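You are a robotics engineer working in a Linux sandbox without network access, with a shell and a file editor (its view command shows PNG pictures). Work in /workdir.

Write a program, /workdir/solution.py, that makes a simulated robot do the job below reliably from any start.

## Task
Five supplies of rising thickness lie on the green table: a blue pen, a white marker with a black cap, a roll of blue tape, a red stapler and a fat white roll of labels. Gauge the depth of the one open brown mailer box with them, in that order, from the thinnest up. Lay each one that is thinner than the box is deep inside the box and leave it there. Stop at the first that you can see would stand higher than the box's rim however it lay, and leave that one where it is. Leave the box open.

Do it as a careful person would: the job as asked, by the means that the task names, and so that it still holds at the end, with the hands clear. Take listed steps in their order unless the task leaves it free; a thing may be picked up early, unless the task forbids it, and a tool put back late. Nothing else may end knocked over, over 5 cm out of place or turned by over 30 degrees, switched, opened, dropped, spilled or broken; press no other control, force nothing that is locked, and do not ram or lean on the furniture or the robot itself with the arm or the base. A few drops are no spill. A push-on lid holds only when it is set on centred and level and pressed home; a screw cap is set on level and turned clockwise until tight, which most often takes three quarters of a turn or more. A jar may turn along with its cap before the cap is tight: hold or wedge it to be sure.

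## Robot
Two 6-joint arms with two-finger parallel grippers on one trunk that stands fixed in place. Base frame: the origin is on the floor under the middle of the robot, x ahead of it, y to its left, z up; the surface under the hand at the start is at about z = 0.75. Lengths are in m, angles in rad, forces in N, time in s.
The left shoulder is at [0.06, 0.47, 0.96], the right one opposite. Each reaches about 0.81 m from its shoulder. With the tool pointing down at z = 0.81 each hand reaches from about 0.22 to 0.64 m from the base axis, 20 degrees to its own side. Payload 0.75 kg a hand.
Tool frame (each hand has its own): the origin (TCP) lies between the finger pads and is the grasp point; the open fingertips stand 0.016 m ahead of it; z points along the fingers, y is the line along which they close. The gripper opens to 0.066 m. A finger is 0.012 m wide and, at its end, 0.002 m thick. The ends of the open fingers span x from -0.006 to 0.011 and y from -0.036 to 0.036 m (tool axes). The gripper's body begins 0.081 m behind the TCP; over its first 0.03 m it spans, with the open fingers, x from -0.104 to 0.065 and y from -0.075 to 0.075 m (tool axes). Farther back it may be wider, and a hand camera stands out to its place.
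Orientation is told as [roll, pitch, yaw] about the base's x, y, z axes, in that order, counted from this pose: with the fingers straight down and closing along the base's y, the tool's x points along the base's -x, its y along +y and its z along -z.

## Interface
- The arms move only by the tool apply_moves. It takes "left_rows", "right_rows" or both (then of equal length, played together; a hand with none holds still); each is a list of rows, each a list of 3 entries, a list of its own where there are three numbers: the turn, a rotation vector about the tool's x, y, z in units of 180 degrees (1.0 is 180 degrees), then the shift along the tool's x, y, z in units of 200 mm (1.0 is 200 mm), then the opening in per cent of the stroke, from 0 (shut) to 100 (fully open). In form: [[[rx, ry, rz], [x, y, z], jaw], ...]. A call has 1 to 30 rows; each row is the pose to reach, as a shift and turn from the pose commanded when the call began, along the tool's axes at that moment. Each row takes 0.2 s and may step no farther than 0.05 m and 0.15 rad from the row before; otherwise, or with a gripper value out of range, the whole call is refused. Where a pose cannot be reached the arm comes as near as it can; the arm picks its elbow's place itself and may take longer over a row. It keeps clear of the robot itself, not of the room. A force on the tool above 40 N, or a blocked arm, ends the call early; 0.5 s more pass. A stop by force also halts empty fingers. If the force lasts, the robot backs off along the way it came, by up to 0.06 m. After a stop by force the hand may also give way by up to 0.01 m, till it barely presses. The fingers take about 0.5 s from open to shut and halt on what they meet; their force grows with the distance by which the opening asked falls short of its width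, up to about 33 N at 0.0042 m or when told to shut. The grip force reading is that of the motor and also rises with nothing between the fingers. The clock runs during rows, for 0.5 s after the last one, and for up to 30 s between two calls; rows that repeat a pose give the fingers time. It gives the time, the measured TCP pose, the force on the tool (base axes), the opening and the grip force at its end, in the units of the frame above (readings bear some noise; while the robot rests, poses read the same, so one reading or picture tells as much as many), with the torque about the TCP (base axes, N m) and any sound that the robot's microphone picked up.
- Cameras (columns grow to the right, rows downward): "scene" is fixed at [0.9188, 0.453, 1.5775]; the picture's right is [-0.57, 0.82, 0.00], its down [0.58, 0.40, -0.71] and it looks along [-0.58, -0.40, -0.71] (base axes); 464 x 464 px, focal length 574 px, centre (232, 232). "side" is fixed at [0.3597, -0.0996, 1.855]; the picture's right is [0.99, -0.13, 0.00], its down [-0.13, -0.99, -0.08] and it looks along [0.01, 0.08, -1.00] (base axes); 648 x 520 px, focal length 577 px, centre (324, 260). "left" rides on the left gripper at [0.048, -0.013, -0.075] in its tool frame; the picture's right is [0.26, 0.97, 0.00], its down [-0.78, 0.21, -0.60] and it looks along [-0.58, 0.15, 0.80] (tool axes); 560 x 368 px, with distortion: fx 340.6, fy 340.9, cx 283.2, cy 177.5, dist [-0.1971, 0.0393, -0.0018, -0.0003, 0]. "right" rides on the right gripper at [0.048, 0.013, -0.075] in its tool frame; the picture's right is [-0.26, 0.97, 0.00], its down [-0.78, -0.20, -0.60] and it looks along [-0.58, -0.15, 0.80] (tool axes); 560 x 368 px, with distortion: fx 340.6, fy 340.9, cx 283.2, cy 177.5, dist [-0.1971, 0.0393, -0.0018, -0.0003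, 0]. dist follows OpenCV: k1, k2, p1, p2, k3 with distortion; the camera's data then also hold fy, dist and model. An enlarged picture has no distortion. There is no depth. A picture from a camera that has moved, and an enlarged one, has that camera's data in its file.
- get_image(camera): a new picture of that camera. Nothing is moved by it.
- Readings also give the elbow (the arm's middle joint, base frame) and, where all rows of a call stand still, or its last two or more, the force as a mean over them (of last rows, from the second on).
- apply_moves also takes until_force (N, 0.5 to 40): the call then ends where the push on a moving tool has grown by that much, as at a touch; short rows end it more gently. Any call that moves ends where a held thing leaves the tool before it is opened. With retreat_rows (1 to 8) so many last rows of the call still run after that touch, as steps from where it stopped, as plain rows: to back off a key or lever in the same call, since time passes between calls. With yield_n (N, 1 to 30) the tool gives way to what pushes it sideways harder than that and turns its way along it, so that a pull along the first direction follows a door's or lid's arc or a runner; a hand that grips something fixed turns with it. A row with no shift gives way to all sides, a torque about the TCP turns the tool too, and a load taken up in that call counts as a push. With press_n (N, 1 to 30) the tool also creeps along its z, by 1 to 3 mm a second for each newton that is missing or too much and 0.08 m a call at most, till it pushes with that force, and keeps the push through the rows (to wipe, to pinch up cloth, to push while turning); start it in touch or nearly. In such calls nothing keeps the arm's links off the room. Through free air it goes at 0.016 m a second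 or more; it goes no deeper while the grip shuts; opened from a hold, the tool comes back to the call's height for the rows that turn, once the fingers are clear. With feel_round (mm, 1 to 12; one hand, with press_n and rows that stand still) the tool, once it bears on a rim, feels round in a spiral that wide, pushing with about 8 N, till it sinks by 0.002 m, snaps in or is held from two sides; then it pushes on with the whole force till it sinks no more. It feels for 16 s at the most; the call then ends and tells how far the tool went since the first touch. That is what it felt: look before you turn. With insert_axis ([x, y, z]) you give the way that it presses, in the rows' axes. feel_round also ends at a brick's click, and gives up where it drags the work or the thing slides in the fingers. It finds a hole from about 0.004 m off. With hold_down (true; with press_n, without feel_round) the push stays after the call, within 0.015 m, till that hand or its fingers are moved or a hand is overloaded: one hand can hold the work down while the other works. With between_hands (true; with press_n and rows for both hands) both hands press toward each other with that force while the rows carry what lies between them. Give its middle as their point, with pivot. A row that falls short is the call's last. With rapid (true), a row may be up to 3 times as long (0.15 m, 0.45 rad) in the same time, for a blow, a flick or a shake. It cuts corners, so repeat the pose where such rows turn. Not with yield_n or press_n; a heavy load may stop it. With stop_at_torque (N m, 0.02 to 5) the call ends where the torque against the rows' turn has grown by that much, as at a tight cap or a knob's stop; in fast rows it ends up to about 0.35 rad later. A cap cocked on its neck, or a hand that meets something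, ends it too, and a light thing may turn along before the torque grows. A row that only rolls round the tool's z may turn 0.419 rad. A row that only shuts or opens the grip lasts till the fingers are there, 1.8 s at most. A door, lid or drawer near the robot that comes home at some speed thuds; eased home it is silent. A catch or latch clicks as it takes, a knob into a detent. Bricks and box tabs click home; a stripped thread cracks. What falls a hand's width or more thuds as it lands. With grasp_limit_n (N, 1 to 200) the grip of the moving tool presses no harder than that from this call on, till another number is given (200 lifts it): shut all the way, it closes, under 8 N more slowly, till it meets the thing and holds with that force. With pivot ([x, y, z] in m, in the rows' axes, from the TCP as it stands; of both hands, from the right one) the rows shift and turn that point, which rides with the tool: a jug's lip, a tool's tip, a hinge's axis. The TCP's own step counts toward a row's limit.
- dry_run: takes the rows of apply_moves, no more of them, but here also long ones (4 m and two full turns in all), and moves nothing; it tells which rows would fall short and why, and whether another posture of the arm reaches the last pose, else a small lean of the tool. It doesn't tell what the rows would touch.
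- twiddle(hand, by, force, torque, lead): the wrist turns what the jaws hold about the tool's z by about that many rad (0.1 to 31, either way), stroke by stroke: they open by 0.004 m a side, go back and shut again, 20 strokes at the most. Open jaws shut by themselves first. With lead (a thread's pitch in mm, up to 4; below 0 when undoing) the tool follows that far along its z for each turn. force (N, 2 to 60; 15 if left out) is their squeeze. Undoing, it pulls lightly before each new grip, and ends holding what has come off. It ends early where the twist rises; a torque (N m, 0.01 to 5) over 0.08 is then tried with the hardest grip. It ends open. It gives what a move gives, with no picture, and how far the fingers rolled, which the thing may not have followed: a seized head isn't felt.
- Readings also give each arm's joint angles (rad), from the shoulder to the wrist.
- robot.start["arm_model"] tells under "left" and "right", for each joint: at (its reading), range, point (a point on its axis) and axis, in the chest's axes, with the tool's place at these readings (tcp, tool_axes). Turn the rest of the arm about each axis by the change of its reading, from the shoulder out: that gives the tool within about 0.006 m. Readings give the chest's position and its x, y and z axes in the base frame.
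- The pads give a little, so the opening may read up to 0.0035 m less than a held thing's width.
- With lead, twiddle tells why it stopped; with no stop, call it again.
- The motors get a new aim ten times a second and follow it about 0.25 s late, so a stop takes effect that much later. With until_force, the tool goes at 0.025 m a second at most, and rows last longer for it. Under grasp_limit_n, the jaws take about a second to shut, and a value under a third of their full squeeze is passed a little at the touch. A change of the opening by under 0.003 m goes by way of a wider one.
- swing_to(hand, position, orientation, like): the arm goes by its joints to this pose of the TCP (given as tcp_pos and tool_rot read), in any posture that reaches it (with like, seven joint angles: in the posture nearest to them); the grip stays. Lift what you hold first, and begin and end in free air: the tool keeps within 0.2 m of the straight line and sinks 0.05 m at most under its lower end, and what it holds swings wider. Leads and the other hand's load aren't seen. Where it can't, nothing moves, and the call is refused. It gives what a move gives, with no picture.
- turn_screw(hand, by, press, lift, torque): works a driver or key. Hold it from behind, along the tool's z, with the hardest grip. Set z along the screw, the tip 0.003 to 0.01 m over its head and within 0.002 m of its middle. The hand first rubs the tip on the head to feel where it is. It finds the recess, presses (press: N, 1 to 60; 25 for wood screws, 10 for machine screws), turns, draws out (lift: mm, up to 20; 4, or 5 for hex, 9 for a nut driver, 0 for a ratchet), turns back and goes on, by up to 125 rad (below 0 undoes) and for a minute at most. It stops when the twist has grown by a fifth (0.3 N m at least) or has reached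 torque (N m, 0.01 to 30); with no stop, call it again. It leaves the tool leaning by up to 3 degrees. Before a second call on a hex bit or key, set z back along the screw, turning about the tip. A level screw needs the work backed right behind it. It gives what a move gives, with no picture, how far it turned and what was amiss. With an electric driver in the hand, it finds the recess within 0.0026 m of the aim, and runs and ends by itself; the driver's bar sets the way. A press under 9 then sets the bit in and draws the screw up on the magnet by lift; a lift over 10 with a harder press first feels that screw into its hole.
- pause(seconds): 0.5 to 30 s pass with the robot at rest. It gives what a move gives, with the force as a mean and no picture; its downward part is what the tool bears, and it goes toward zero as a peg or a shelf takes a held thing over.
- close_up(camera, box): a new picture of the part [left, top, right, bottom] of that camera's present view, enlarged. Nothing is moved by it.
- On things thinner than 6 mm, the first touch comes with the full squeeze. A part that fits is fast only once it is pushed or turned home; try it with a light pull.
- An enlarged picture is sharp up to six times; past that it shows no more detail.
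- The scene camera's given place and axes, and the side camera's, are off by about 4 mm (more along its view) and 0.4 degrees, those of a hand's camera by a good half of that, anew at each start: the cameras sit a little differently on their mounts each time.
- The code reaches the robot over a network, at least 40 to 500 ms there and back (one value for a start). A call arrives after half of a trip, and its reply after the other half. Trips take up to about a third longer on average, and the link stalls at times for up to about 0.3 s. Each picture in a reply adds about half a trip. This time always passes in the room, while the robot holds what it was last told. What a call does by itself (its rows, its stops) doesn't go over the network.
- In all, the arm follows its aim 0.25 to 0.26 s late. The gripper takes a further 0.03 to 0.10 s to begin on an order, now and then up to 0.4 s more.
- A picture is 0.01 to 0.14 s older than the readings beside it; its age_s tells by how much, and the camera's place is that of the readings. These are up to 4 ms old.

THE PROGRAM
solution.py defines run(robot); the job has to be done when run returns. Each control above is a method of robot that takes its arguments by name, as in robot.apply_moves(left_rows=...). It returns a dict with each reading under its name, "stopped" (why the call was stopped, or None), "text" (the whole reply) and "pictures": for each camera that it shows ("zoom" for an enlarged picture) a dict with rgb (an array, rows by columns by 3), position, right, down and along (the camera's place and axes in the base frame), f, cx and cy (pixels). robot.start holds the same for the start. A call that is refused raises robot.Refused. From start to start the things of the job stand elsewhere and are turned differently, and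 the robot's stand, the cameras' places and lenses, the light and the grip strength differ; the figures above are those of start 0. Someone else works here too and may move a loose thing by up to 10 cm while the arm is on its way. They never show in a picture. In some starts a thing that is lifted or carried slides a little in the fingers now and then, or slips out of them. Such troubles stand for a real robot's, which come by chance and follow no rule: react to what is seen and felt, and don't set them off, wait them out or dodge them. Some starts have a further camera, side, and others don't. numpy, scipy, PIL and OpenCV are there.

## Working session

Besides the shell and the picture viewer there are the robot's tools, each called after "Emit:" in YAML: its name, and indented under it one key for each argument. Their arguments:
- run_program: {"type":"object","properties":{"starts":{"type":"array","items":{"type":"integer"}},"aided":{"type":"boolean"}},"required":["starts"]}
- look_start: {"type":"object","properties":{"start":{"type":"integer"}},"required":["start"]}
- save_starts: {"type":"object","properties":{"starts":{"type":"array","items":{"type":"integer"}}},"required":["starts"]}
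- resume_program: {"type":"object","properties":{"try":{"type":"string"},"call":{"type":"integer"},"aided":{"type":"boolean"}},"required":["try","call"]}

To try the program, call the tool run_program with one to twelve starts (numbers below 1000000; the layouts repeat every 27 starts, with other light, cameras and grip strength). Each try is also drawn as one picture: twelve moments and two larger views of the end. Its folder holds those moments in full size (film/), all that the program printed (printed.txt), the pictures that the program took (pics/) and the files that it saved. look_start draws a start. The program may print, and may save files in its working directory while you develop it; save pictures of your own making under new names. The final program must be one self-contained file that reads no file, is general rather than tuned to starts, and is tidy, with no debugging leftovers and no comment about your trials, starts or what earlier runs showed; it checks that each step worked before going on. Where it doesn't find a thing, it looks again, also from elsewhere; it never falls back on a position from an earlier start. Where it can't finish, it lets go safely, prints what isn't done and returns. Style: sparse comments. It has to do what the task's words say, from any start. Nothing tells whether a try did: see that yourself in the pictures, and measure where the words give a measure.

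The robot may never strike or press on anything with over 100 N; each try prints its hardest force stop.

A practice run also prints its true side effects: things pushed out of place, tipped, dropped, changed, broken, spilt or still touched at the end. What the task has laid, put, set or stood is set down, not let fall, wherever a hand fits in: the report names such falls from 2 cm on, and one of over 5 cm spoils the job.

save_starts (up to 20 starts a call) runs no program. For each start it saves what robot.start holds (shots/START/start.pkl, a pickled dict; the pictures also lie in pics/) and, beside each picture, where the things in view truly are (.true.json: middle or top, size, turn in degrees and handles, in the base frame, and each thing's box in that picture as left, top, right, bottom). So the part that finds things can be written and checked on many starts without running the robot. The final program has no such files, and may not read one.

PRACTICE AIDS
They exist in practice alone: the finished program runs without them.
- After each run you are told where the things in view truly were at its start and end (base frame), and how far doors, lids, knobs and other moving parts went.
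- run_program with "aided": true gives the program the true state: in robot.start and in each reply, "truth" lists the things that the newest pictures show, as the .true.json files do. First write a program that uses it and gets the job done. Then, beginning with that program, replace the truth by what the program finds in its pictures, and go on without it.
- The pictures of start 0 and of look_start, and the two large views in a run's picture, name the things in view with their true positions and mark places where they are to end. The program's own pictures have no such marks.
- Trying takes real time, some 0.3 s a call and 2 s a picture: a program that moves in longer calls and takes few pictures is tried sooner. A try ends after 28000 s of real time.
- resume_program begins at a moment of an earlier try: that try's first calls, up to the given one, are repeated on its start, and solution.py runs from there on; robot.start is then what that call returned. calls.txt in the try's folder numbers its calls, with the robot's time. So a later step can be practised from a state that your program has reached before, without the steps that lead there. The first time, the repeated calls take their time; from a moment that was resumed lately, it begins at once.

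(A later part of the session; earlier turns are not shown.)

View /workdir/v/c2.png

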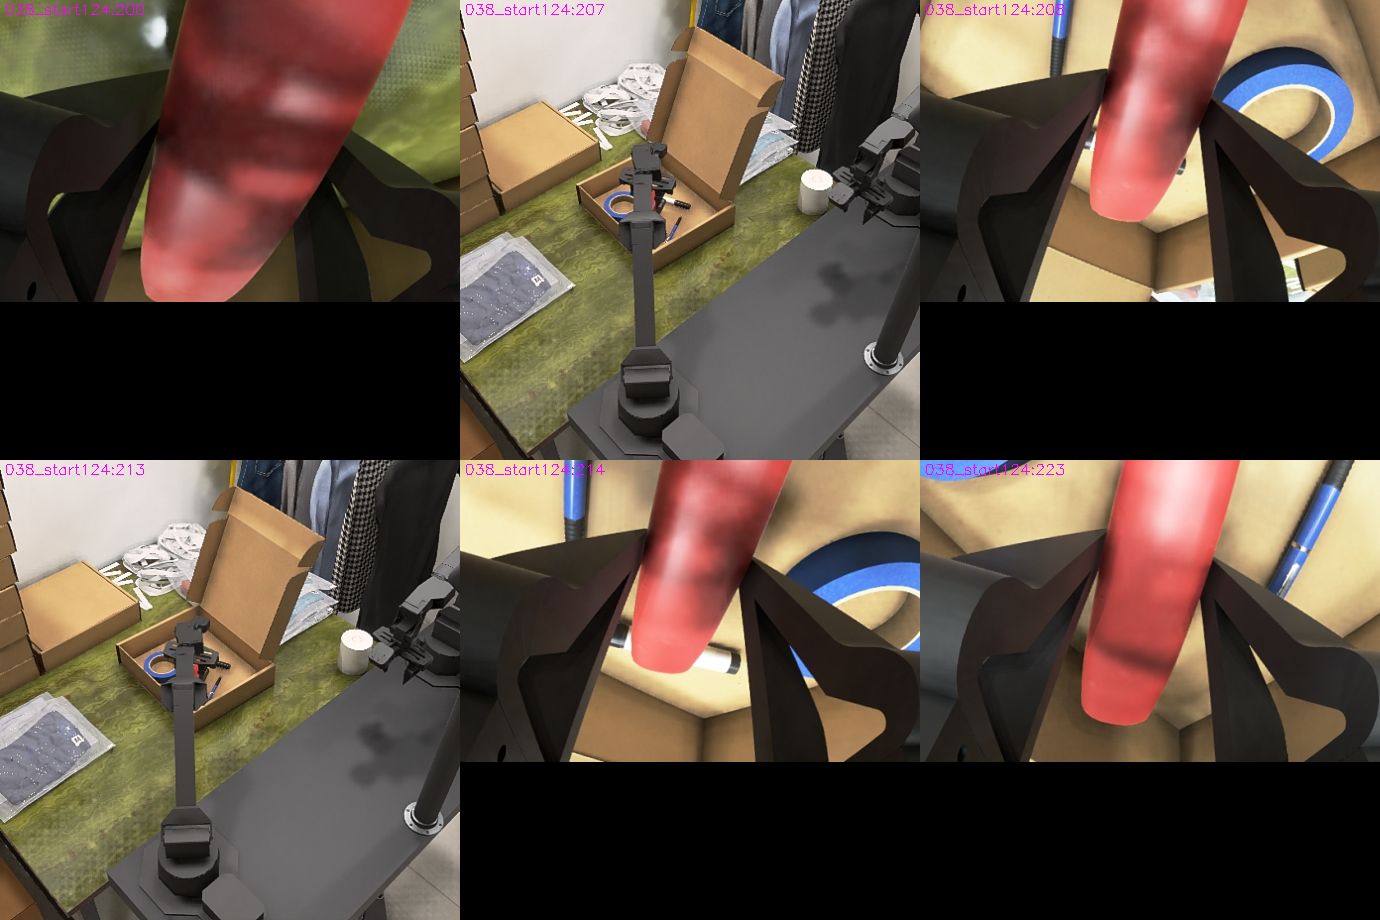

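```bash
cd /workdir && ls && wc -l src/* && cat src/a_kin.py src/b_world.py
```

```text
a_things.py
an1.py
an2.py
brief.sh
cal1.pkl
cal1.py
cal2.py
dev.py
e1.py
e2.py
e3.py
ed.py
feas.py
feas2.py
lib.py
low.sh
m1.py
m2.py
m3.py
m4.py
mk.sh
mont.py
ov.py
ov2.py
ov3.py
ov4.py
ov5.py
p1.py
p2.py
p3.py
pics
runs
shots
show.sh
solution.py
solution_014.py
solution_017.py
src
src_014
src_017
src_023
src_027
src_033
src_old
start0
t_box.py
t_dry.py
t_err.py
t_flat.py
t_flip.py
t_flip2.py
t_fol.py
t_force.py
t_fric.py
t_gap.py
t_hard.py
t_hover.py
t_id.py
t_job.py
t_jolt.py
t_lid.py
t_lift.py
t_line.py
t_mono.py
t_plan.py
t_rel.py
t_rise.py
t_rise2.py
t_route.py
t_sil.py
t_sil2.py
t_slips.py
t_sw2.py
t_swing.py
t_things.py
t_tmp.py
tab.py
tab2.py
v
v_box.py
v_false.py
v_fol.py
v_hard.py
v_pics.py
v_pole.py
v_st.py
v_things.py
   141 src/a_kin.py
   334 src/b_world.py
   291 src/c_plan.py
   451 src/d_see.py
   256 src/e_arm.py
   324 src/f_job.py
    54 src/x_debug.py
    31 src/x_dry.py
    52 src/x_exp3.py
    36 src/x_fric.py
    73 src/x_job.py
    24 src/x_rise.py
    20 src/x_short.py
    21 src/x_swing.py
    17 src/x_truth.py
  2125 total
import math
from contextlib import suppress
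from itertools import takewhile

import cv2
import numpy as np
from scipy import ndimage
from scipy.spatial.transform import Rotation

TABLE = 0.75
UP = np.array([0.0, 0.0, 1.0])
DOWN = np.diag([-1.0, 1.0, -1.0])


def turn(axis, angle):
    angle = np.asarray(angle, float)
    i, j = (axis + 1) % 3, (axis + 2) % 3
    R = np.zeros(angle.shape + (3, 3))
    R[..., axis, axis] = 1
    R[..., i, i] = R[..., j, j] = np.cos(angle)
    R[..., j, i] = np.sin(angle)
    R[..., i, j] = -R[..., j, i]
    return R


def rotvec(R):
    return Rotation.from_matrix(R).as_rotvec()


def rotmat(v):
    return Rotation.from_rotvec(v).as_matrix()


def wrap(angle):
    return (angle + math.pi) % (2 * math.pi) - math.pi


def norm(v):
    return np.linalg.norm(v, axis=-1)


def apply(R, v):
    return np.einsum("...ij,...j->...i", R, v)


# ---------------------------------------------------------------- arms

SIDE = {"left": 1, "right": -1}
OTHER = {"left": "right", "right": "left"}
UPPER, FORE, HAND, CRANK = 0.3058, 0.3, 0.1998, 0.196
TIP, STROKE, PINCH = 0.016, 0.066, np.array([0.002, 0, 0.008])
FLANGE = np.array([[0.0, 0, 1], [0, 1, 0], [-1, 0, 0]])
Q_LOW = np.array([-2.2, -1.2, 0.38, -2.2, 0.3, -2.9])
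Q_HIGH = np.array([2.2, 1.205, 2.75, 2.2, 2.05, 2.9])
STRETCHED = 1.0


def shoulder(hand):
    return np.array([0.06, 0.47 * SIDE[hand], 0.96])


def links(hand, q):
    """Origin and axes of the upper arm, forearm, wrist link and tool at joint angles q."""
    a, s, e, r, w, t = np.moveaxis(np.asarray(q, float), -1, 0)
    heading = turn(2, a)
    upper = heading @ turn(1, s + CRANK - math.pi / 2)
    elbow = shoulder(hand) + UPPER * upper[..., 0]
    fore = heading @ turn(1, s + e - math.pi / 2) @ turn(0, r)
    wrist = elbow + FORE * fore[..., 0]
    link = fore @ turn(1, w)
    return (elbow, upper), (wrist, fore), (wrist, link), (wrist + HAND * link[..., 0], link @ turn(0, t) @ FLANGE)


def overhang(q):
    """How far out from the shoulder the wrist is, seen from above."""
    return UPPER * np.sin(q[..., 1] + CRANK) + FORE * np.sin(q[..., 1] + q[..., 2])


def forward(hand, q):
    return links(hand, q)[3]


def inverse(hand, p, R):
    """Elbow-up joint angles for a tool pose, and whether they are usable."""
    d = p - HAND * R[..., 2] - shoulder(hand)
    a = np.arctan2(d[..., 1], d[..., 0])
    length = norm(d)
    bend = np.arccos(np.clip((length ** 2 - UPPER ** 2 - FORE ** 2) / (2 * UPPER * FORE), -1, 1))
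    s = (np.arctan2(norm(d[..., :2]), d[..., 2]) - CRANK
         - np.arctan2(FORE * np.sin(bend), UPPER + FORE * np.cos(bend)))
    e = bend + CRANK
    M = np.swapaxes(turn(2, a) @ turn(1, s + e - math.pi / 2), -1, -2) @ R @ FLANGE.T
    q = np.stack([a, s, e, np.arctan2(M[..., 1, 0], -M[..., 2, 0]),
                  np.arccos(np.clip(M[..., 0, 0], -1, 1)),
                  np.arctan2(M[..., 0, 1], M[..., 0, 2])], -1)
    return q, np.all((q > Q_LOW) & (q < Q_HIGH), -1)


def tool_spheres(hand, gap):
    """Rows of x, y, z, radius in the tool frame; the fingers come first."""
    balls = []
    for s in (-1, 1):
        for x0, x1, z, r in ((-0.003, 0.008, 0.013, 0.003), (-0.006, 0.01, 0.001, 0.006),
                             (-0.01, 0.013, -0.015, 0.0095), (-0.014, 0.016, -0.036, 0.015),
                             (-0.006, 0.006, -0.06, 0.016)):
            balls += [(x, s * (gap / 2 + min(r, 0.015)), z, r) for x in (x0, x1)]
    for s in (-1, 1):
        for x, y in ((0.008, 0.064), (0.014, 0.04), (0.019, 0.014)):
            balls += [(k * x, s * y, -0.086, 0.016) for k in (-1, 1)]
        balls += [(-0.106, s * 0.008, -0.116, 0.021), (-0.086, s * 0.008, -0.129, 0.021)]
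    balls += [(0.055, -0.015 * SIDE[hand], -0.084, 0.013), (-0.05, 0, -0.128, 0.017), (0, 0, -0.114, 0.031)]
    return np.array(balls)


FINGERS = 20
LINK_SPHERES = (
    np.array([(0, 0, 0, 0.055), (-0.05, 0, 0, 0.05), (-0.11, 0, 0, 0.04), (-0.17, 0, 0, 0.04)]),
    np.array([(0, 0.015, 0, 0.021), (0, -0.015, 0, 0.021), (-0.005, 0, 0, 0.028), (-0.03, 0, 0, 0.028),
              (-0.058, 0, 0, 0.028), (-0.085, 0, 0, 0.028), (-0.064, -0.023, 0, 0.027),
              (-0.085, -0.023, 0, 0.027), (-0.115, 0, 0, 0.026), (-0.14, 0, 0, 0.026), (-0.165, 0, 0, 0.026),
              (-0.19, 0, 0, 0.026), (-0.215, 0, 0, 0.028), (-0.245, 0, 0, 0.04), (-0.27, 0, 0, 0.048)]),
    np.array([(0.025, 0.013, 0, 0.02), (0.025, -0.013, 0, 0.02), (0.052, 0.011, 0.002, 0.023),
              (0.052, -0.011, 0.002, 0.023), (0.048, 0, 0.02, 0.023)]))


def arm_spheres(hand, q, tool):
    frames = links(hand, q)[::-1]
    parts = (tool,) + LINK_SPHERES[::-1]
    centres = [p[:, None] + balls[:, :3] @ np.swapaxes(R, 1, 2) for (p, R), balls in zip(frames, parts)]
    return np.concatenate(centres, 1), np.concatenate([balls[:, 3] for balls in parts])


def joints_of(reading, hand):
    a, s, _, e, r, w, t = reading[hand + "_joint angles"]
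    k = -SIDE[hand]
    return np.array([k * a, s, e, k * r, w, k * t])


def pose_of(reading, hand):
    R = Rotation.from_euler("xyz", reading[hand + "_tool_rot"]).as_matrix() @ DOWN
    return np.array(reading[hand + "_tcp_pos"]), R


# ---------------------------------------------------------------- things

FLOOR, RIM = TABLE + 0.003, TABLE + 0.084
INNER = np.array([0.162, 0.1405])
HINGE = np.array([0.0, 0.151, TABLE + 0.082])
OPEN_LID, TOPPLED, FLAT_LID = np.radians([112, 160, 175])
LID_MARGIN, TALL_MARGIN = 0.014, 0.015
ORDER = ("pen", "marker", "tape", "stapler", "labels")
SIZE = {"pen": (0.142, 0.011, 0.01), "marker": (0.135, 0.019, 0.018), "tape": (0.112, 0.112, 0.025),
        "stapler": (0.15, 0.038, 0.058), "labels": (0.09, 0.09, 0.106)}
BORE = {"tape": 0.038, "labels": 0.0}
HEAVY = "stapler"


def slab(P, low, high):
    gaps = [np.maximum(low[i] - P[..., i], P[..., i] - high[i]) for i in range(len(low))]
    outside = np.sqrt(sum(np.maximum(g, 0) ** 2 for g in gaps))
    return outside + np.minimum(np.maximum.reduce(gaps), 0)


def thing_distance(name, P):
    """Signed distance of points in the thing's frame, whose origin is under its middle."""
    length, width, height = SIZE[name]
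    if name in BORE:
        flat = np.stack([np.hypot(P[..., 0], P[..., 1]), P[..., 2]], -1)
        return slab(flat, (BORE[name] or -1, 0), (length / 2, height))
    return slab(P, (-length / 2, -width / 2, 0), (length / 2, width / 2, height))


def thing_spheres(name):
    length, width, height = SIZE[name]
    if name in BORE:
        r = height / 2
        return np.array([((length / 2 - r) * math.cos(a), (length / 2 - r) * math.sin(a), r, r)
                         for a in np.arange(14) * math.pi / 7])
    r = min(width, height) / 2
    return np.array([(x, 0, z, r) for z in sorted({r, height - r})
                     for x in np.linspace(r - length / 2, length / 2 - r, 7)])


def local(P, pose):
    return (P - pose[0]) @ pose[1]


def flat_pose(x, y, yaw, z=TABLE):
    return np.array([x, y, z]), turn(2, yaw)


def compose(a, b):
    return a[0] + apply(a[1], b[0]), a[1] @ b[1]


def invert(pose):
    R = np.swapaxes(pose[1], -1, -2)
    return -apply(R, pose[0]), R


def placed(balls, pose):
    return pose[0][..., None, :] + balls[:, :3] @ np.swapaxes(pose[1], -1, -2)


def swung(held, angle, shift=0):
    """A held thing's pose in the tool frame after it has turned about the pinch."""
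    return compose((PINCH + shift, turn(1, angle)), (held[0] - PINCH, held[1]))


def lid_axes(angle):
    """Columns: along the hinge, up the lid, and out of its inner face."""
    return turn(0, math.pi - angle)


class Box:
    """The open mailer: x runs along the hinge and y toward it."""
    STEP, CORNER, SHAPE = 0.005, np.array([0, -0.27, TABLE - 0.02]), (62, 142, 116)
    fields = {}

    def __init__(self, x, y, yaw, lid):
        self.state, self.flat = np.array([x, y, yaw, lid]), lid > TOPPLED
        self.pose = flat_pose(x, y, yaw, 0.0)

    @staticmethod
    def body_distance(Q):
        return np.minimum.reduce([slab(Q, (0.162, -0.152, 0), (0.176, 0.151, RIM)),
                                  slab(Q, (-1, -0.146, 0), (0.176, -0.1405, RIM)),
                                  slab(Q, (-1, 0.1405, 0), (0.176, 0.151, RIM))])

    @staticmethod
    def lid_distance(Q, angle):
        L = (Q - HINGE) @ lid_axes(angle)
        return np.minimum.reduce([slab(L, (-1, 0, -0.003), (0.17, 0.302, 0.002)),
                                  slab(L, (-1, 0.302, -0.003), (0.18, 0.38, 0.002)),
                                  slab(L, (0.165, 0, 0), (0.17, 0.295, 0.068)),
                                  slab(L, (0.176, 0.302, 0), (0.18, 0.365, 0.07))])

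    @classmethod
    def field(cls, degrees):
        """Distance to the box; the lid falls flat if it is nudged, so it counts as thicker than it is."""
        if degrees not in cls.fields:
            Q = np.stack(np.indices(cls.SHAPE, np.float32), -1) * cls.STEP + cls.CORNER
            angle = math.radians(degrees)
            lid = cls.lid_distance(Q, angle) - LID_MARGIN * (angle < TOPPLED)
            cls.fields[degrees] = np.minimum(cls.body_distance(Q), lid).astype(np.float32)
        return cls.fields[degrees]

    def folded(self, P):
        """Points in the box's frame, mirrored into one half of it."""
        Q = local(P, self.pose)
        Q[..., 0] = abs(Q[..., 0])
        return Q

    def distance(self, P):
        index = np.moveaxis((self.folded(P) - self.CORNER) / self.STEP, -1, 0)
        return ndimage.map_coordinates(self.field(round(math.degrees(self.state[3]))), index,
                                       order=1, mode="nearest")

    def hides(self, P, eye):
        """Whether the box stands between the points and an eye."""
        Q, way = local(P, self.pose), (eye - P) @ self.pose[1]
        steps = np.arange(0.003, 0.55, 0.0035)[:, None]
        Q = np.float32(Q[..., None, :] + np.minimum(steps / norm(way)[..., None, None], 1) * way[..., None, :])
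        Q[..., 0] = abs(Q[..., 0])
        return np.minimum(self.body_distance(Q), self.lid_distance(Q, self.state[3])).min(-1) < -0.0004

    def parts(self):
        """Corners of the body and of the lid with its flaps."""
        body = np.array([(x, y, z) for x in (-0.18, 0.18) for y in (-0.155, 0.155) for z in (TABLE, RIM)])
        lid = np.array([(x, y, z) for x in (-0.185, 0.185) for y in (0, 0.385) for z in (-0.005, 0.07)])
        return placed(body, self.pose), placed(lid @ lid_axes(self.state[3]).T + HINGE, self.pose)

    def inset(self, P):
        """How far points are inside the walls, seen from above."""
        return np.min(INNER - abs(local(P, self.pose)[..., :2]), -1)


class World:
    """What the arms must keep clear of."""
    CELL, CORNER, SHAPE = 0.005, np.array([0.1, -0.8]), (180, 320)
    CELLS = np.dstack([np.stack(np.indices(SHAPE), -1) * CELL + CORNER, np.full(SHAPE, TABLE)])
    CLUTTER_HEIGHT = 0.085

    def __init__(self):
        self.box = self.reading = None
        self.things = {}
        self.clutter = self.bare = np.full(self.SHAPE, -1.0)
        self.arms = {}

    def lookup(self, grid, P):
        index = np.moveaxis((P[..., :2] - self.CORNER) / self.CELL, -1, 0)
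        return ndimage.map_coordinates(grid, index, order=1, mode="nearest")

    def fixed_distance(self, P):
        return np.minimum(self.box.distance(P), slab(P, (-0.3, -0.6, 0), (0.18, 0.6, TABLE + 0.083)) + 0.003)

    def other_arm_distance(self, hand, P):
        balls = self.arms[OTHER[hand]]
        gaps = (P * P).sum(-1)[..., None] - 2 * P @ balls[:, :3].T + (balls[:, :3] ** 2).sum(1)
        return (np.sqrt(abs(gaps)) - balls[:, 3]).min(-1)

    def loose_distance(self, P, skip=()):
        d = np.full(P.shape[:-1], 0.2)
        for name, pose in self.things.items():
            if name not in skip:
                d = np.minimum(d, thing_distance(name, local(P, pose)) - TALL_MARGIN * (name == "labels"))
        beside, height = self.lookup(self.clutter, P), P[..., 2] - TABLE
        mound = np.maximum.reduce([beside, 0.7 * (beside + height - 0.035), height - self.CLUTTER_HEIGHT])
        return np.minimum(d, mound)

    def set_arm(self, hand, q):
        (elbow, _), (wrist, _), _, (p, R) = links(hand, q)
        balls = [(*(p + R @ c), r) for c, r in (((0, 0, -0.03), 0.06), ((0, 0, -0.1), 0.085),
                                                ((-0.09, 0, -0.12), 0.045))]
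        balls += [(*c, 0.055) for c in np.linspace(wrist, elbow, 4)]
        balls += [(*shoulder(hand), 0.1), (*(shoulder(hand) + elbow) / 2, 0.07)]
        self.arms[hand] = np.array(balls)


# ---------------------------------------------------------------- paths

LEVER = np.array([0.5, 0.5, 0.35, 0.2, 0.22, 0.12])
BRACKET = np.array([[-0.106, 0, -0.116], [-0.086, 0, -0.129]])


def self_clearance(hand, q):
    """Gap between the gripper's bracket and the forearm, and between the hand and its own base."""
    _, (wrist, fore), _, (p, R) = links(hand, q)
    P = (p[:, None] + BRACKET @ np.swapaxes(R, 1, 2) - wrist[:, None]) @ fore
    bracket = slab(P, (-0.3, -0.045, -0.022), (0, 0.022, 0.022)).min(1) - 0.01
    body = p - 0.1 * R[..., 2]
    return np.minimum(bracket, norm((body - shoulder(hand))[:, :2]) - 0.17)


class Space:
    """Clearance of one arm, with what it carries, as a function of its joint angles."""

    def __init__(self, world, hand, gap=STROKE, load=None):
        self.world, self.hand = world, hand
        self.tool = tool_spheres(hand, gap)
        self.skip, self.up, self.dangle = (), None, 0
        self.limits = np.array([Q_LOW, Q_HIGH])
        if load:
            name, held = load
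            balls = thing_spheres(name)
            self.tool = np.vstack([self.tool, np.c_[placed(balls, held), balls[:, 3]]])
            self.skip, self.up = (name,), held[1][:, 2]
            self.dangle = 0.05 if name in BORE else norm(placed(balls, held) - PINCH).max() + balls[0, 3]

    def swing_gaps(self, q):
        """Gaps to what the load would meet if it swung down in the fingers."""
        if not self.dangle:
            return np.ones((len(q), 1))
        p, R = forward(self.hand, q)
        level = np.cross(R[..., 1], UP)[:, None] * np.array([0, 0, -0.7, 0.7])[:, None]
        C = (p + R @ PINCH)[:, None] + self.dangle * (level - np.outer([0.5, 1, 0.7, 0.7], UP))
        C[..., 2] = np.maximum(C[..., 2], FLOOR)
        return np.minimum(self.world.fixed_distance(C), self.world.loose_distance(C, self.skip) + 0.02)

    def gaps(self, q):
        """Gaps to the fixed obstacles, to the table and what lies on it, to the arm itself, and for a swing."""
        C, r = arm_spheres(self.hand, q, self.tool)
        n = len(self.tool)
        fixed = np.minimum(self.world.fixed_distance(C), self.world.other_arm_distance(self.hand, C))
        loose = np.minimum(self.world.loose_distance(C[:, :n], self.skip), C[:, :n, 2] - FLOOR)
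        own = np.c_[self_clearance(self.hand, q) + 0.015, 0.2 * (q[:, 2] - Q_LOW[2]) + 0.005]
        return fixed - r, loose + 0.008 - r[:n], own, self.swing_gaps(q) + 0.012

    def clearances(self, q):
        return np.stack([gaps.min(1) for gaps in self.gaps(q)], 1)

    def lid_gap(self, q):
        (C, r), box = arm_spheres(self.hand, q[None], self.tool), self.world.box
        return (box.lid_distance(box.folded(C), box.state[3]) - r).min()

    def strain(self, q):
        *gaps, swing = self.gaps(q)
        gaps = np.hstack(gaps + [0.02 + 0.5 * swing])
        cost = (np.maximum(0.05 - gaps, 0) ** 3).sum(1) * 600 + np.maximum(0.03 - gaps.min(1), 0) ** 2 * 600
        R = forward(self.hand, q)[1]
        up = -R[:, 2, 2] if self.up is None else R[:, 2] @ self.up
        return cost + (1 - up) ** 2 * (0.02 if self.up is None else 0.15)


def resample(path, step=None, count=None):
    along = np.r_[0, np.cumsum(norm(np.diff(path, axis=0) * LEVER) + 1e-9)]
    at = np.linspace(0, along[-1], count or int(along[-1] / step) + 2)
    return np.stack([np.interp(at, along, path[:, j]) for j in range(6)], 1)


def connect(slack, start, goal, limits, rng, tries=900):
    """Two random trees grown toward each other; None if they do not meet."""
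    def grow(tree, target, reach):
        nodes, parents = tree
        i = int(np.argmin(norm((np.array(nodes) - target) * LEVER)))
        line = resample(np.array([nodes[i], target]), 0.012)[1:]
        part = line[:reach]
        blocked = np.flatnonzero(slack(part) < 0)
        n = blocked[0] if len(blocked) else len(part)
        for k in sorted({*range(3, n, 4), n - 1} - {-1}):
            nodes.append(line[k])
            parents.append(i)
            i = len(nodes) - 1
        return n > 0, n == len(line)

    def branch(tree):
        i, out = len(tree[0]) - 1, []
        while i >= 0:
            out.append(tree[0][i])
            i = tree[1][i]
        return out

    trees = ([start], [-1]), ([goal], [-1])
    if grow(trees[0], goal, 999)[1]:
        return np.array([start, goal])
    for k in range(tries):
        a, b = trees[k % 2], trees[1 - k % 2]
        seed = a[0][rng.integers(len(a[0]))]
        target = np.clip(seed + rng.normal(size=6) * rng.choice([0.02, 0.06, 0.15]) / LEVER, *limits)
        if grow(a, target, 16)[0] and grow(b, a[0][-1], 999)[1]:
            return np.array(branch(trees[0])[::-1] + branch(trees[1]))
    return None


def ease(space, path, slack):
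    """Shorten a path and push it away from obstacles."""
    def merit(q):
        return space.strain(q).mean() + 0.02 * len(q) * ((np.diff(q, axis=0) * LEVER) ** 2).sum()

    path = resample(path, 0.012)
    for rounds in range(3):
        q = resample(path, count=int(np.clip(len(resample(path, 0.018)), 6, 60)))
        n = len(q) - 2
        smooth = np.linalg.inv(2.2 * np.eye(n) - np.eye(n, k=1) - np.eye(n, k=-1))
        value, step = merit(q), 0.02
        for _ in range(22):
            probes = q[1:-1] + np.r_[np.zeros((1, 6)), np.diag(0.001 / LEVER)][:, None]
            costs = space.strain(probes.reshape(-1, 6)).reshape(7, n)
            slope = (costs[1:] - costs[0]).T / 0.001 / len(q) - 0.04 * len(q) * np.diff(q, 2, axis=0) * LEVER
            way = smooth @ slope
            way /= norm(way).max() + 1e-12
            while step > 3e-4:
                trial = q.copy()
                trial[1:-1] = np.clip(q[1:-1] - step * way / LEVER, *space.limits)
                new = merit(trial)
                if new < value and slack(resample(trial, 0.01)).min() > -0.002:
                    q, value, step, path = trial, new, min(step * 1.6, 0.05), trial
                    break
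                step /= 2
            else:
                break
    return path, value


def route(space, start, goal, rng):
    """A joint path that keeps the widest berth it can; only near its ends may it be as tight as they are."""
    ends = np.array([start, goal])
    at_ends = space.clearances(ends) - 0.003

    def slack(q):
        away = norm((q[:, None] - ends) * LEVER)[..., None]
        return (space.clearances(q) - np.minimum((at_ends + 0.2 * away).min(1), berth)).min(1)

    for near, swing in ((0.022, 0.022), (0.012, 0.015), (0.012, -1), (0.004, -1), (-0.004, -1)):
        berth, found = np.array([near, near, near, swing]), []
        for _ in range(3):
            path = connect(slack, start, goal, space.limits, rng)
            if path is None:
                break
            found.append(ease(space, path, slack))
            if len(path) == 2:
                break
        if found:
            return min(found, key=lambda f: f[1])[0]
    return None
```

```bash
cd /workdir && cat src/f_job.py
```

```text
# ---------------------------------------------------------------- the job

ATTEMPTS, LOOKS, RECKLESS = 12, 40, 20
GRIPPED = {"pen": (0.006, 0.014), "marker": (0.012, 0.021), "tape": (0.012, 0.024), "stapler": (0.027, 0.043)}
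SEARCH = World.CELLS[20:120:6, 40:281:6]


def state_of(pose):
    p, R = pose
    return np.array([p[0], p[1], math.atan2(R[1, 0], R[0, 0]), p[2]])


class Job:
    def __init__(self, robot):
        self.robot, self.rng, self.world = robot, np.random.default_rng(0), World()
        self.arms = {hand: Arm(robot, self.world, hand, self.rng) for hand in SIDE}
        self.planner = Planner(self.world, self.rng)
        self.gains = {camera: white_balance(p["rgb"]) for camera, p in robot.start["pictures"].items()}
        self.fixed = [camera for camera in TRUST if camera in self.gains]
        self.depth = self.box_score = None
        self.misses, self.hints, self.looks = [], [], LOOKS
        self.carry = self.site = self.trying = None
        self.laid = set()

    def view(self, camera, reply=None):
        reply = reply or self.robot.get_image(camera=camera)
        return View(camera, reply["pictures"][camera], self.world.reading, self.gains[camera])

    def find_box(self, views, keep=False):
        """Tells whether the box has moved; with keep, an estimate that still fits stays as it is."""
        old = self.world.box
        fit = locate_box(views, self.rng, old)
        if old and fit[2] < 0.7 * self.box_score:
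            fit = max(fit, locate_box(views, self.rng), key=lambda found: found[2])
        box, depth, score = fit
        moved = not old or norm(np.vstack(box.parts()) - np.vstack(old.parts())).max() > 0.025
        DEBUG("box", np.round(box.state[:2], 3), np.degrees(box.state[2:]).round(1), round(depth, 4), round(score, 2), moved, CHECK("box", box.state))
        if keep and (not moved or score < 0.6 * self.box_score):
            return False
        self.world.box, self.depth = box, self.depth or depth
        if not keep:
            self.box_score = score
        return moved

    def missed(self, name, x):
        """How often the hand has not found the thing there."""
        return sum(norm(x[:2] - at[:2]) < 0.025 for other, at in self.misses if other == name)

    def belief(self, name, x):
        """What earlier looks say for or against the thing lying there."""
        value = -0.1 * self.missed(name, x) ** 2
        if name in self.world.things:
            change = x - state_of(self.world.things[name])
            value += (0.18 + 0.02 * math.cos(change[2])) * math.exp(-(norm(change[:2]) / 0.04) ** 2)
        return value

    def spot(self, views, names):
        """Looks for these things, the unmistakable ones first; returns those that were seen."""
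        seen = set()
        for name in ("tape", "stapler", "labels", "marker", "pen"):
            if name in names:
                x, evidence = identify(name, views, self.rng, self.world.box, lambda x: self.belief(name, x))
                DEBUG("  spot", name, x if x is None else np.round(x, 3), round(evidence, 2), CHECK(name, x))
                if evidence > (0.45 if name in SPAN else 0.2):
                    self.world.things[name] = flat_pose(*x[:3], FLOOR if self.world.box.inset(x[:3]) > 0 else TABLE)
                    seen.add(name)
                elif x is not None:
                    self.hints.append(x[:2])
            if name in seen or name not in names:
                for view in views:
                    view.cover(outline(name, state_of(self.world.things[name])))
        return seen

    def withdraw(self):
        """Parks the arms, one that stands behind the lid last."""
        for arm in sorted(self.arms.values(), key=lambda arm: arm.way_back is not None):
            arm.park()

    def survey(self, wanted):
        """Finds the box and the things with the arms out of the way."""
        self.withdraw()
        views = [self.view(camera) for camera in self.fixed]
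        self.find_box(views)
        unseen = 1 - np.max([view.sees(SEARCH + 0.01 * UP, self.world.box) for view in views], 0)
        self.hints = []
        seen = self.spot(views, ORDER)
        map_table(self.world, views)
        self.search({name for name in ORDER if name not in seen and (name in wanted or name not in self.world.things)},
                    unseen)

    def search(self, missing, unseen):
        """Looks with the hand cameras: first where there was a hint, then where the fixed cameras are blind."""
        interest = (0.3 + unseen) * (self.world.lookup(self.world.clutter, SEARCH) > 0) * ramp(SEARCH[..., 0], 1, 0.3)
        self.hints += [self.world.things[name][0][:2] for name in missing & set(self.world.things)]
        fresh = 1
        for look in range(min(self.looks, 20)):
            if missing <= ({"labels"} if look > 3 else set()):
                break
            self.looks -= 1
            while self.hints:
                interest += 20 * np.exp(-(norm(SEARCH[..., :2] - self.hints.pop()) / 0.05) ** 2) * fresh
            target = SEARCH.reshape(-1, 3)[ndimage.gaussian_filter(interest, 2, mode="constant").argmax()]
            hand, p, R = self.planner.lookout(target)
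            DEBUG("  search", missing, target, hand)
            self.arms[OTHER[hand]].park()
            self.arms[hand].jaw = STROKE
            self.arms[hand].go(p, R)
            view = self.view(hand)
            near = norm(SEARCH - target)
            fresh = fresh * (near > 0.08)
            interest *= 1 - np.maximum(view.sees(SEARCH, self.world.box) * (near < 0.2), near < 0.08) * 0.9
            missing -= self.spot([view], missing)
        if missing - {"labels"}:
            raise Missing("not found: " + ", ".join(sorted(missing - {"labels"})))

    def follow(self, name, arm, reach):
        """Corrects the thing's pose by the hand camera; tells whether it is there."""
        expected = state_of(self.world.things[name])
        x, score, share = track(name, self.view(arm.hand), expected, reach, self.rng, self.world.box)
        DEBUG("  follow", name, np.round((x - expected) * (1000, 1000, 57.3, 1000), 1), round(score, 2), round(share, 2), CHECK(name, x))
        if score < np.clip(0.3 * share, 0.08, 0.18):
            return False
        self.world.things[name] = flat_pose(*x[:3], expected[3])
        return True

    def in_box(self, name):
        inset = self.world.box.inset(placed(thing_spheres(name), self.world.things[name]))
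        return inset.min() > -0.025 and (name in self.laid or inset.mean() > -0.006)

    def effort(self, name):
        return self.planner.pick_cost(name, self.carry[None], self.world.things[name])[0]

    def approach(self, name, arm, height):
        """Hovers over the thing, aiming anew until the hand camera finds it there; returns the pose to grip it in."""
        carry, things = self.carry, self.world.things
        seen_at, bearable = things[name][0], self.effort(name) + 3
        p, R = pick_pose(name, carry, things[name])
        for _ in range(3):
            self.trying = p, R
            arm.go(arm.above(p, R, height), R)
            if not self.follow(name, arm, 0.035) and not self.missed(name, seen_at):
                self.misses.append((name, seen_at))
                raise Change(f"the {name} is not where it was seen")
            p, R = pick_pose(name, carry, things[name])
            if norm(p - self.trying[0]) < 0.022:
                return p, R
            if self.effort(name) > bearable:
                break
        raise Trouble(f"the {name} cannot be gripped as planned")

    def pick(self, name):
        carry, seen_at = self.carry, self.world.things[name][0]
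        arm, depth = self.arms[hand_of(carry)], SIZE[name][2] - tip_height(name, carry)
        if self.effort(name) > RECKLESS:
            raise Trouble(f"the {name} cannot be reached without a knock")
        self.arms[OTHER[arm.hand]].park()
        self.laid.discard(name)
        arm.jaw = OPEN[name]
        p, R = self.approach(name, arm, depth + 0.025)
        arm.line(arm.above(p, R, depth + 0.02), R)
        short = arm.lower(p, R, 0.009 if name == "pen" else 0.002)
        if short < 0.012:
            arm.grip(0)
        DEBUG("  width", arm.width, "short", round(short * 1000, 1))
        low, high = GRIPPED[name]
        if not low < arm.width < high:
            self.misses.append((name, seen_at))
            raise Trouble(f"the fingers did not get the {name}")
        meant = invert(grip_pose(name, carry))
        held, off, _, score = in_hand(name, self.view(arm.hand), arm.pose, meant, self.rng, False)
        if score > 0.2 and abs(off) > 0.02:
            raise Trouble(f"the {name} was gripped at the wrong place")
        carry[RELAY], arm.load, arm.swing = 0, (name, held if score > 0.2 else meant), 0
        self.misses = []
        arm.rise(0.035)

    def committed(self, arm):
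        """Whether the hand is over the box with a load that it can only take down from there."""
        return arm.laden(arm.q) and self.world.box.inset(arm.pose[0]) > 0

    def check_hold(self, name, arm):
        if arm.width < GRIPPED[name][0] - 0.002:
            arm.load = None
            raise Change(f"the {name} slipped out of the fingers")

    def bring(self, arm, p, R, boxed):
        """Brings a held thing over its place; where that is tight, the other hand keeps the lid from falling flat."""
        helper, hover = self.arms[OTHER[arm.hand]], arm.above(p, R, 0.1)
        tight = arm.space().lid_gap(inverse(arm.hand, p, R)[0]) < 0.042
        if helper.way_back and not boxed:
            self.withdraw()
        elif boxed and tight and not helper.way_back and not self.world.box.flat:
            arm.go(hover, R, 0.04)
            stand = self.planner.backstop(helper.hand)
            if stand:
                with suppress(Trouble):
                    helper.prop(*stand)
        arm.go(hover, R)

    def lay(self, name, arm, insist=False):
        self.check_hold(name, arm)
        (p, R), pose, rest, _ = laying(name, self.carry, self.site)
        self.trying, boxed = (p, R), rest[0][2] > TABLE
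        DEBUG("  lay at", np.round(state_of(rest), 3), "sink", round(float(laying(name, self.carry, self.site)[3]), 3))
        if not (boxed and self.committed(arm)):
            self.bring(arm, p, R, boxed)
        self.check_hold(name, arm)
        if not insist and self.find_box([self.view(camera) for camera in self.fixed], keep=True):
            raise Change("the box has moved")
        arm.swing = swing_of(name, self.view(arm.hand), arm.pose, arm.load[1], self.rng)
        DEBUG("  swing", round(arm.swing, 2), 0, "planned slope", round(self.carry[SLOPE], 2), CHECK(name, state_of(rest)))
        arc = arm.arc(p, R, rest[0][2]) if arm.swing else None
        if arc is not None:
            arm.unswing(arc)
        elif boxed and abs(arm.swing) > SWUNG:
            print(f"The {name} has swung in the fingers: gripping it anew.")
            self.carry, self.site = self.planner.onto_table(name, self.planner.plans[name], self.carry)[0]
            return self.lay(name, arm)
        else:
            arm.go(arm.above(p, R, 0.03), R)
            arm.squeeze = LOOSE if arm.swing else FIRM
        arm.swing = 0
        # The box is light: fingers that bear on its floor as they open would drag it along.
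        short = arm.lower(p + 0.004 * UP, R, 0, 0.004) if boxed else arm.lower(p, R, 0.004)
        self.check_hold(name, arm)
        balls = thing_spheres(name)
        on_others = (self.world.loose_distance(placed(balls, pose), (name,)) - balls[:, 3]).min() < 0.012
        if short > (0.035 if not boxed else 0.022 if on_others else 0.015) and not insist:
            raise Trouble(f"the {name} met something before it was down")
        DEBUG("  before release", arm.width, self.robot.get_image(camera=arm.hand) and CHECK(name, state_of(rest)))
        arm.load, self.world.things[name] = None, rest
        if boxed:
            self.laid.add(name)
        else:
            self.planner.relays[name] += 1
        arm.grip(WIDTH[name] + LET_GO)
        arm.rise(SIZE[name][2] - tip_height(name, self.carry) + 0.012)
        return self.follow(name, arm, 0.035) and self.in_box(name)

    def holder(self):
        return next((arm for arm in self.arms.values() if arm.load), None)

    def recover(self):
        """Opens empty fingers and lifts a low hand clear."""
        for arm in self.arms.values():
            with suppress(Trouble):
                if arm.load:
                    self.check_hold(arm.load[0], arm)
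            with suppress(Trouble):
                if not arm.load and arm.jaw == 0:
                    arm.grip(min(arm.width + 0.03, STROKE))
                if arm.pose[0][2] < RIM and not self.committed(arm):
                    arm.rise(min(RIM + 0.015 - arm.pose[0][2], 0.06))

    def stow(self, names):
        """Brings the first of these things into the box; tells whether it is seen lying there."""
        name, setbacks, regrips = names[0], 0, 0
        for _ in range(ATTEMPTS):
            try:
                arm, self.trying = self.holder(), None
                if arm:
                    setbacks += 1
                    committed = self.committed(arm)
                    self.carry, self.site = (self.planner.replan(names, self.carry, committed)
                                             if setbacks % 3 or committed
                                             else self.planner.onto_table(name, held=self.carry)[0])
                else:
                    self.survey([name])
                    inside = self.in_box(name)
                    if inside and (name in self.laid or regrips == 2):
                        return True
                    carry, self.site = self.planner.plan(names)
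                    self.carry, regrips = carry.copy(), regrips + inside
                    # What has fallen into the box is laid anew, if the hand can get at it there.
                    if inside and self.effort(name) > RECKLESS / 2:
                        return True
                    self.pick(name)
                if self.lay(name, self.holder()):
                    return True
            except Trouble as trouble:
                if isinstance(trouble, Missing) and not self.looks:
                    break
                print(f"Trying again: {trouble}.")
                if self.trying and not isinstance(trouble, (Change, Halt)):
                    self.planner.failures.append(self.trying)
                self.recover()
        return False

    def work(self):
        """Returns what is not done."""
        self.find_box([self.view(camera, self.robot.start) for camera in self.gains])
        fitting = list(takewhile(lambda name: min(SIZE[name]) < self.depth and name in SPAN, ORDER))
        print(f"The box is {self.depth * 1000:.0f} mm deep: it takes the {', '.join(fitting)}.")
        for k in range(len(fitting)):
            DEBUG("=====", fitting[k])
            if not self.stow(fitting[k:]):
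                return fitting[k:]
        self.survey([])
        return [name for name in fitting if not self.in_box(name)]

    def finish(self):
        """Sets down what is still held and takes the hands away."""
        for _ in range(4):
            try:
                arm = self.holder()
                if arm:
                    self.carry, self.site = self.planner.onto_table(arm.load[0], held=self.carry)[0]
                    self.lay(arm.load[0], arm, insist=True)
                return self.withdraw()
            except Trouble:
                self.recover()


def run(robot):
    job = Job(robot)
    try:
        left_out = job.work()
        print("Not done: not in the box: " + ", ".join(left_out) if left_out else "Done.")
    except Trouble as trouble:
        print(f"Not done: {trouble}.")
    finally:
        job.finish()
```

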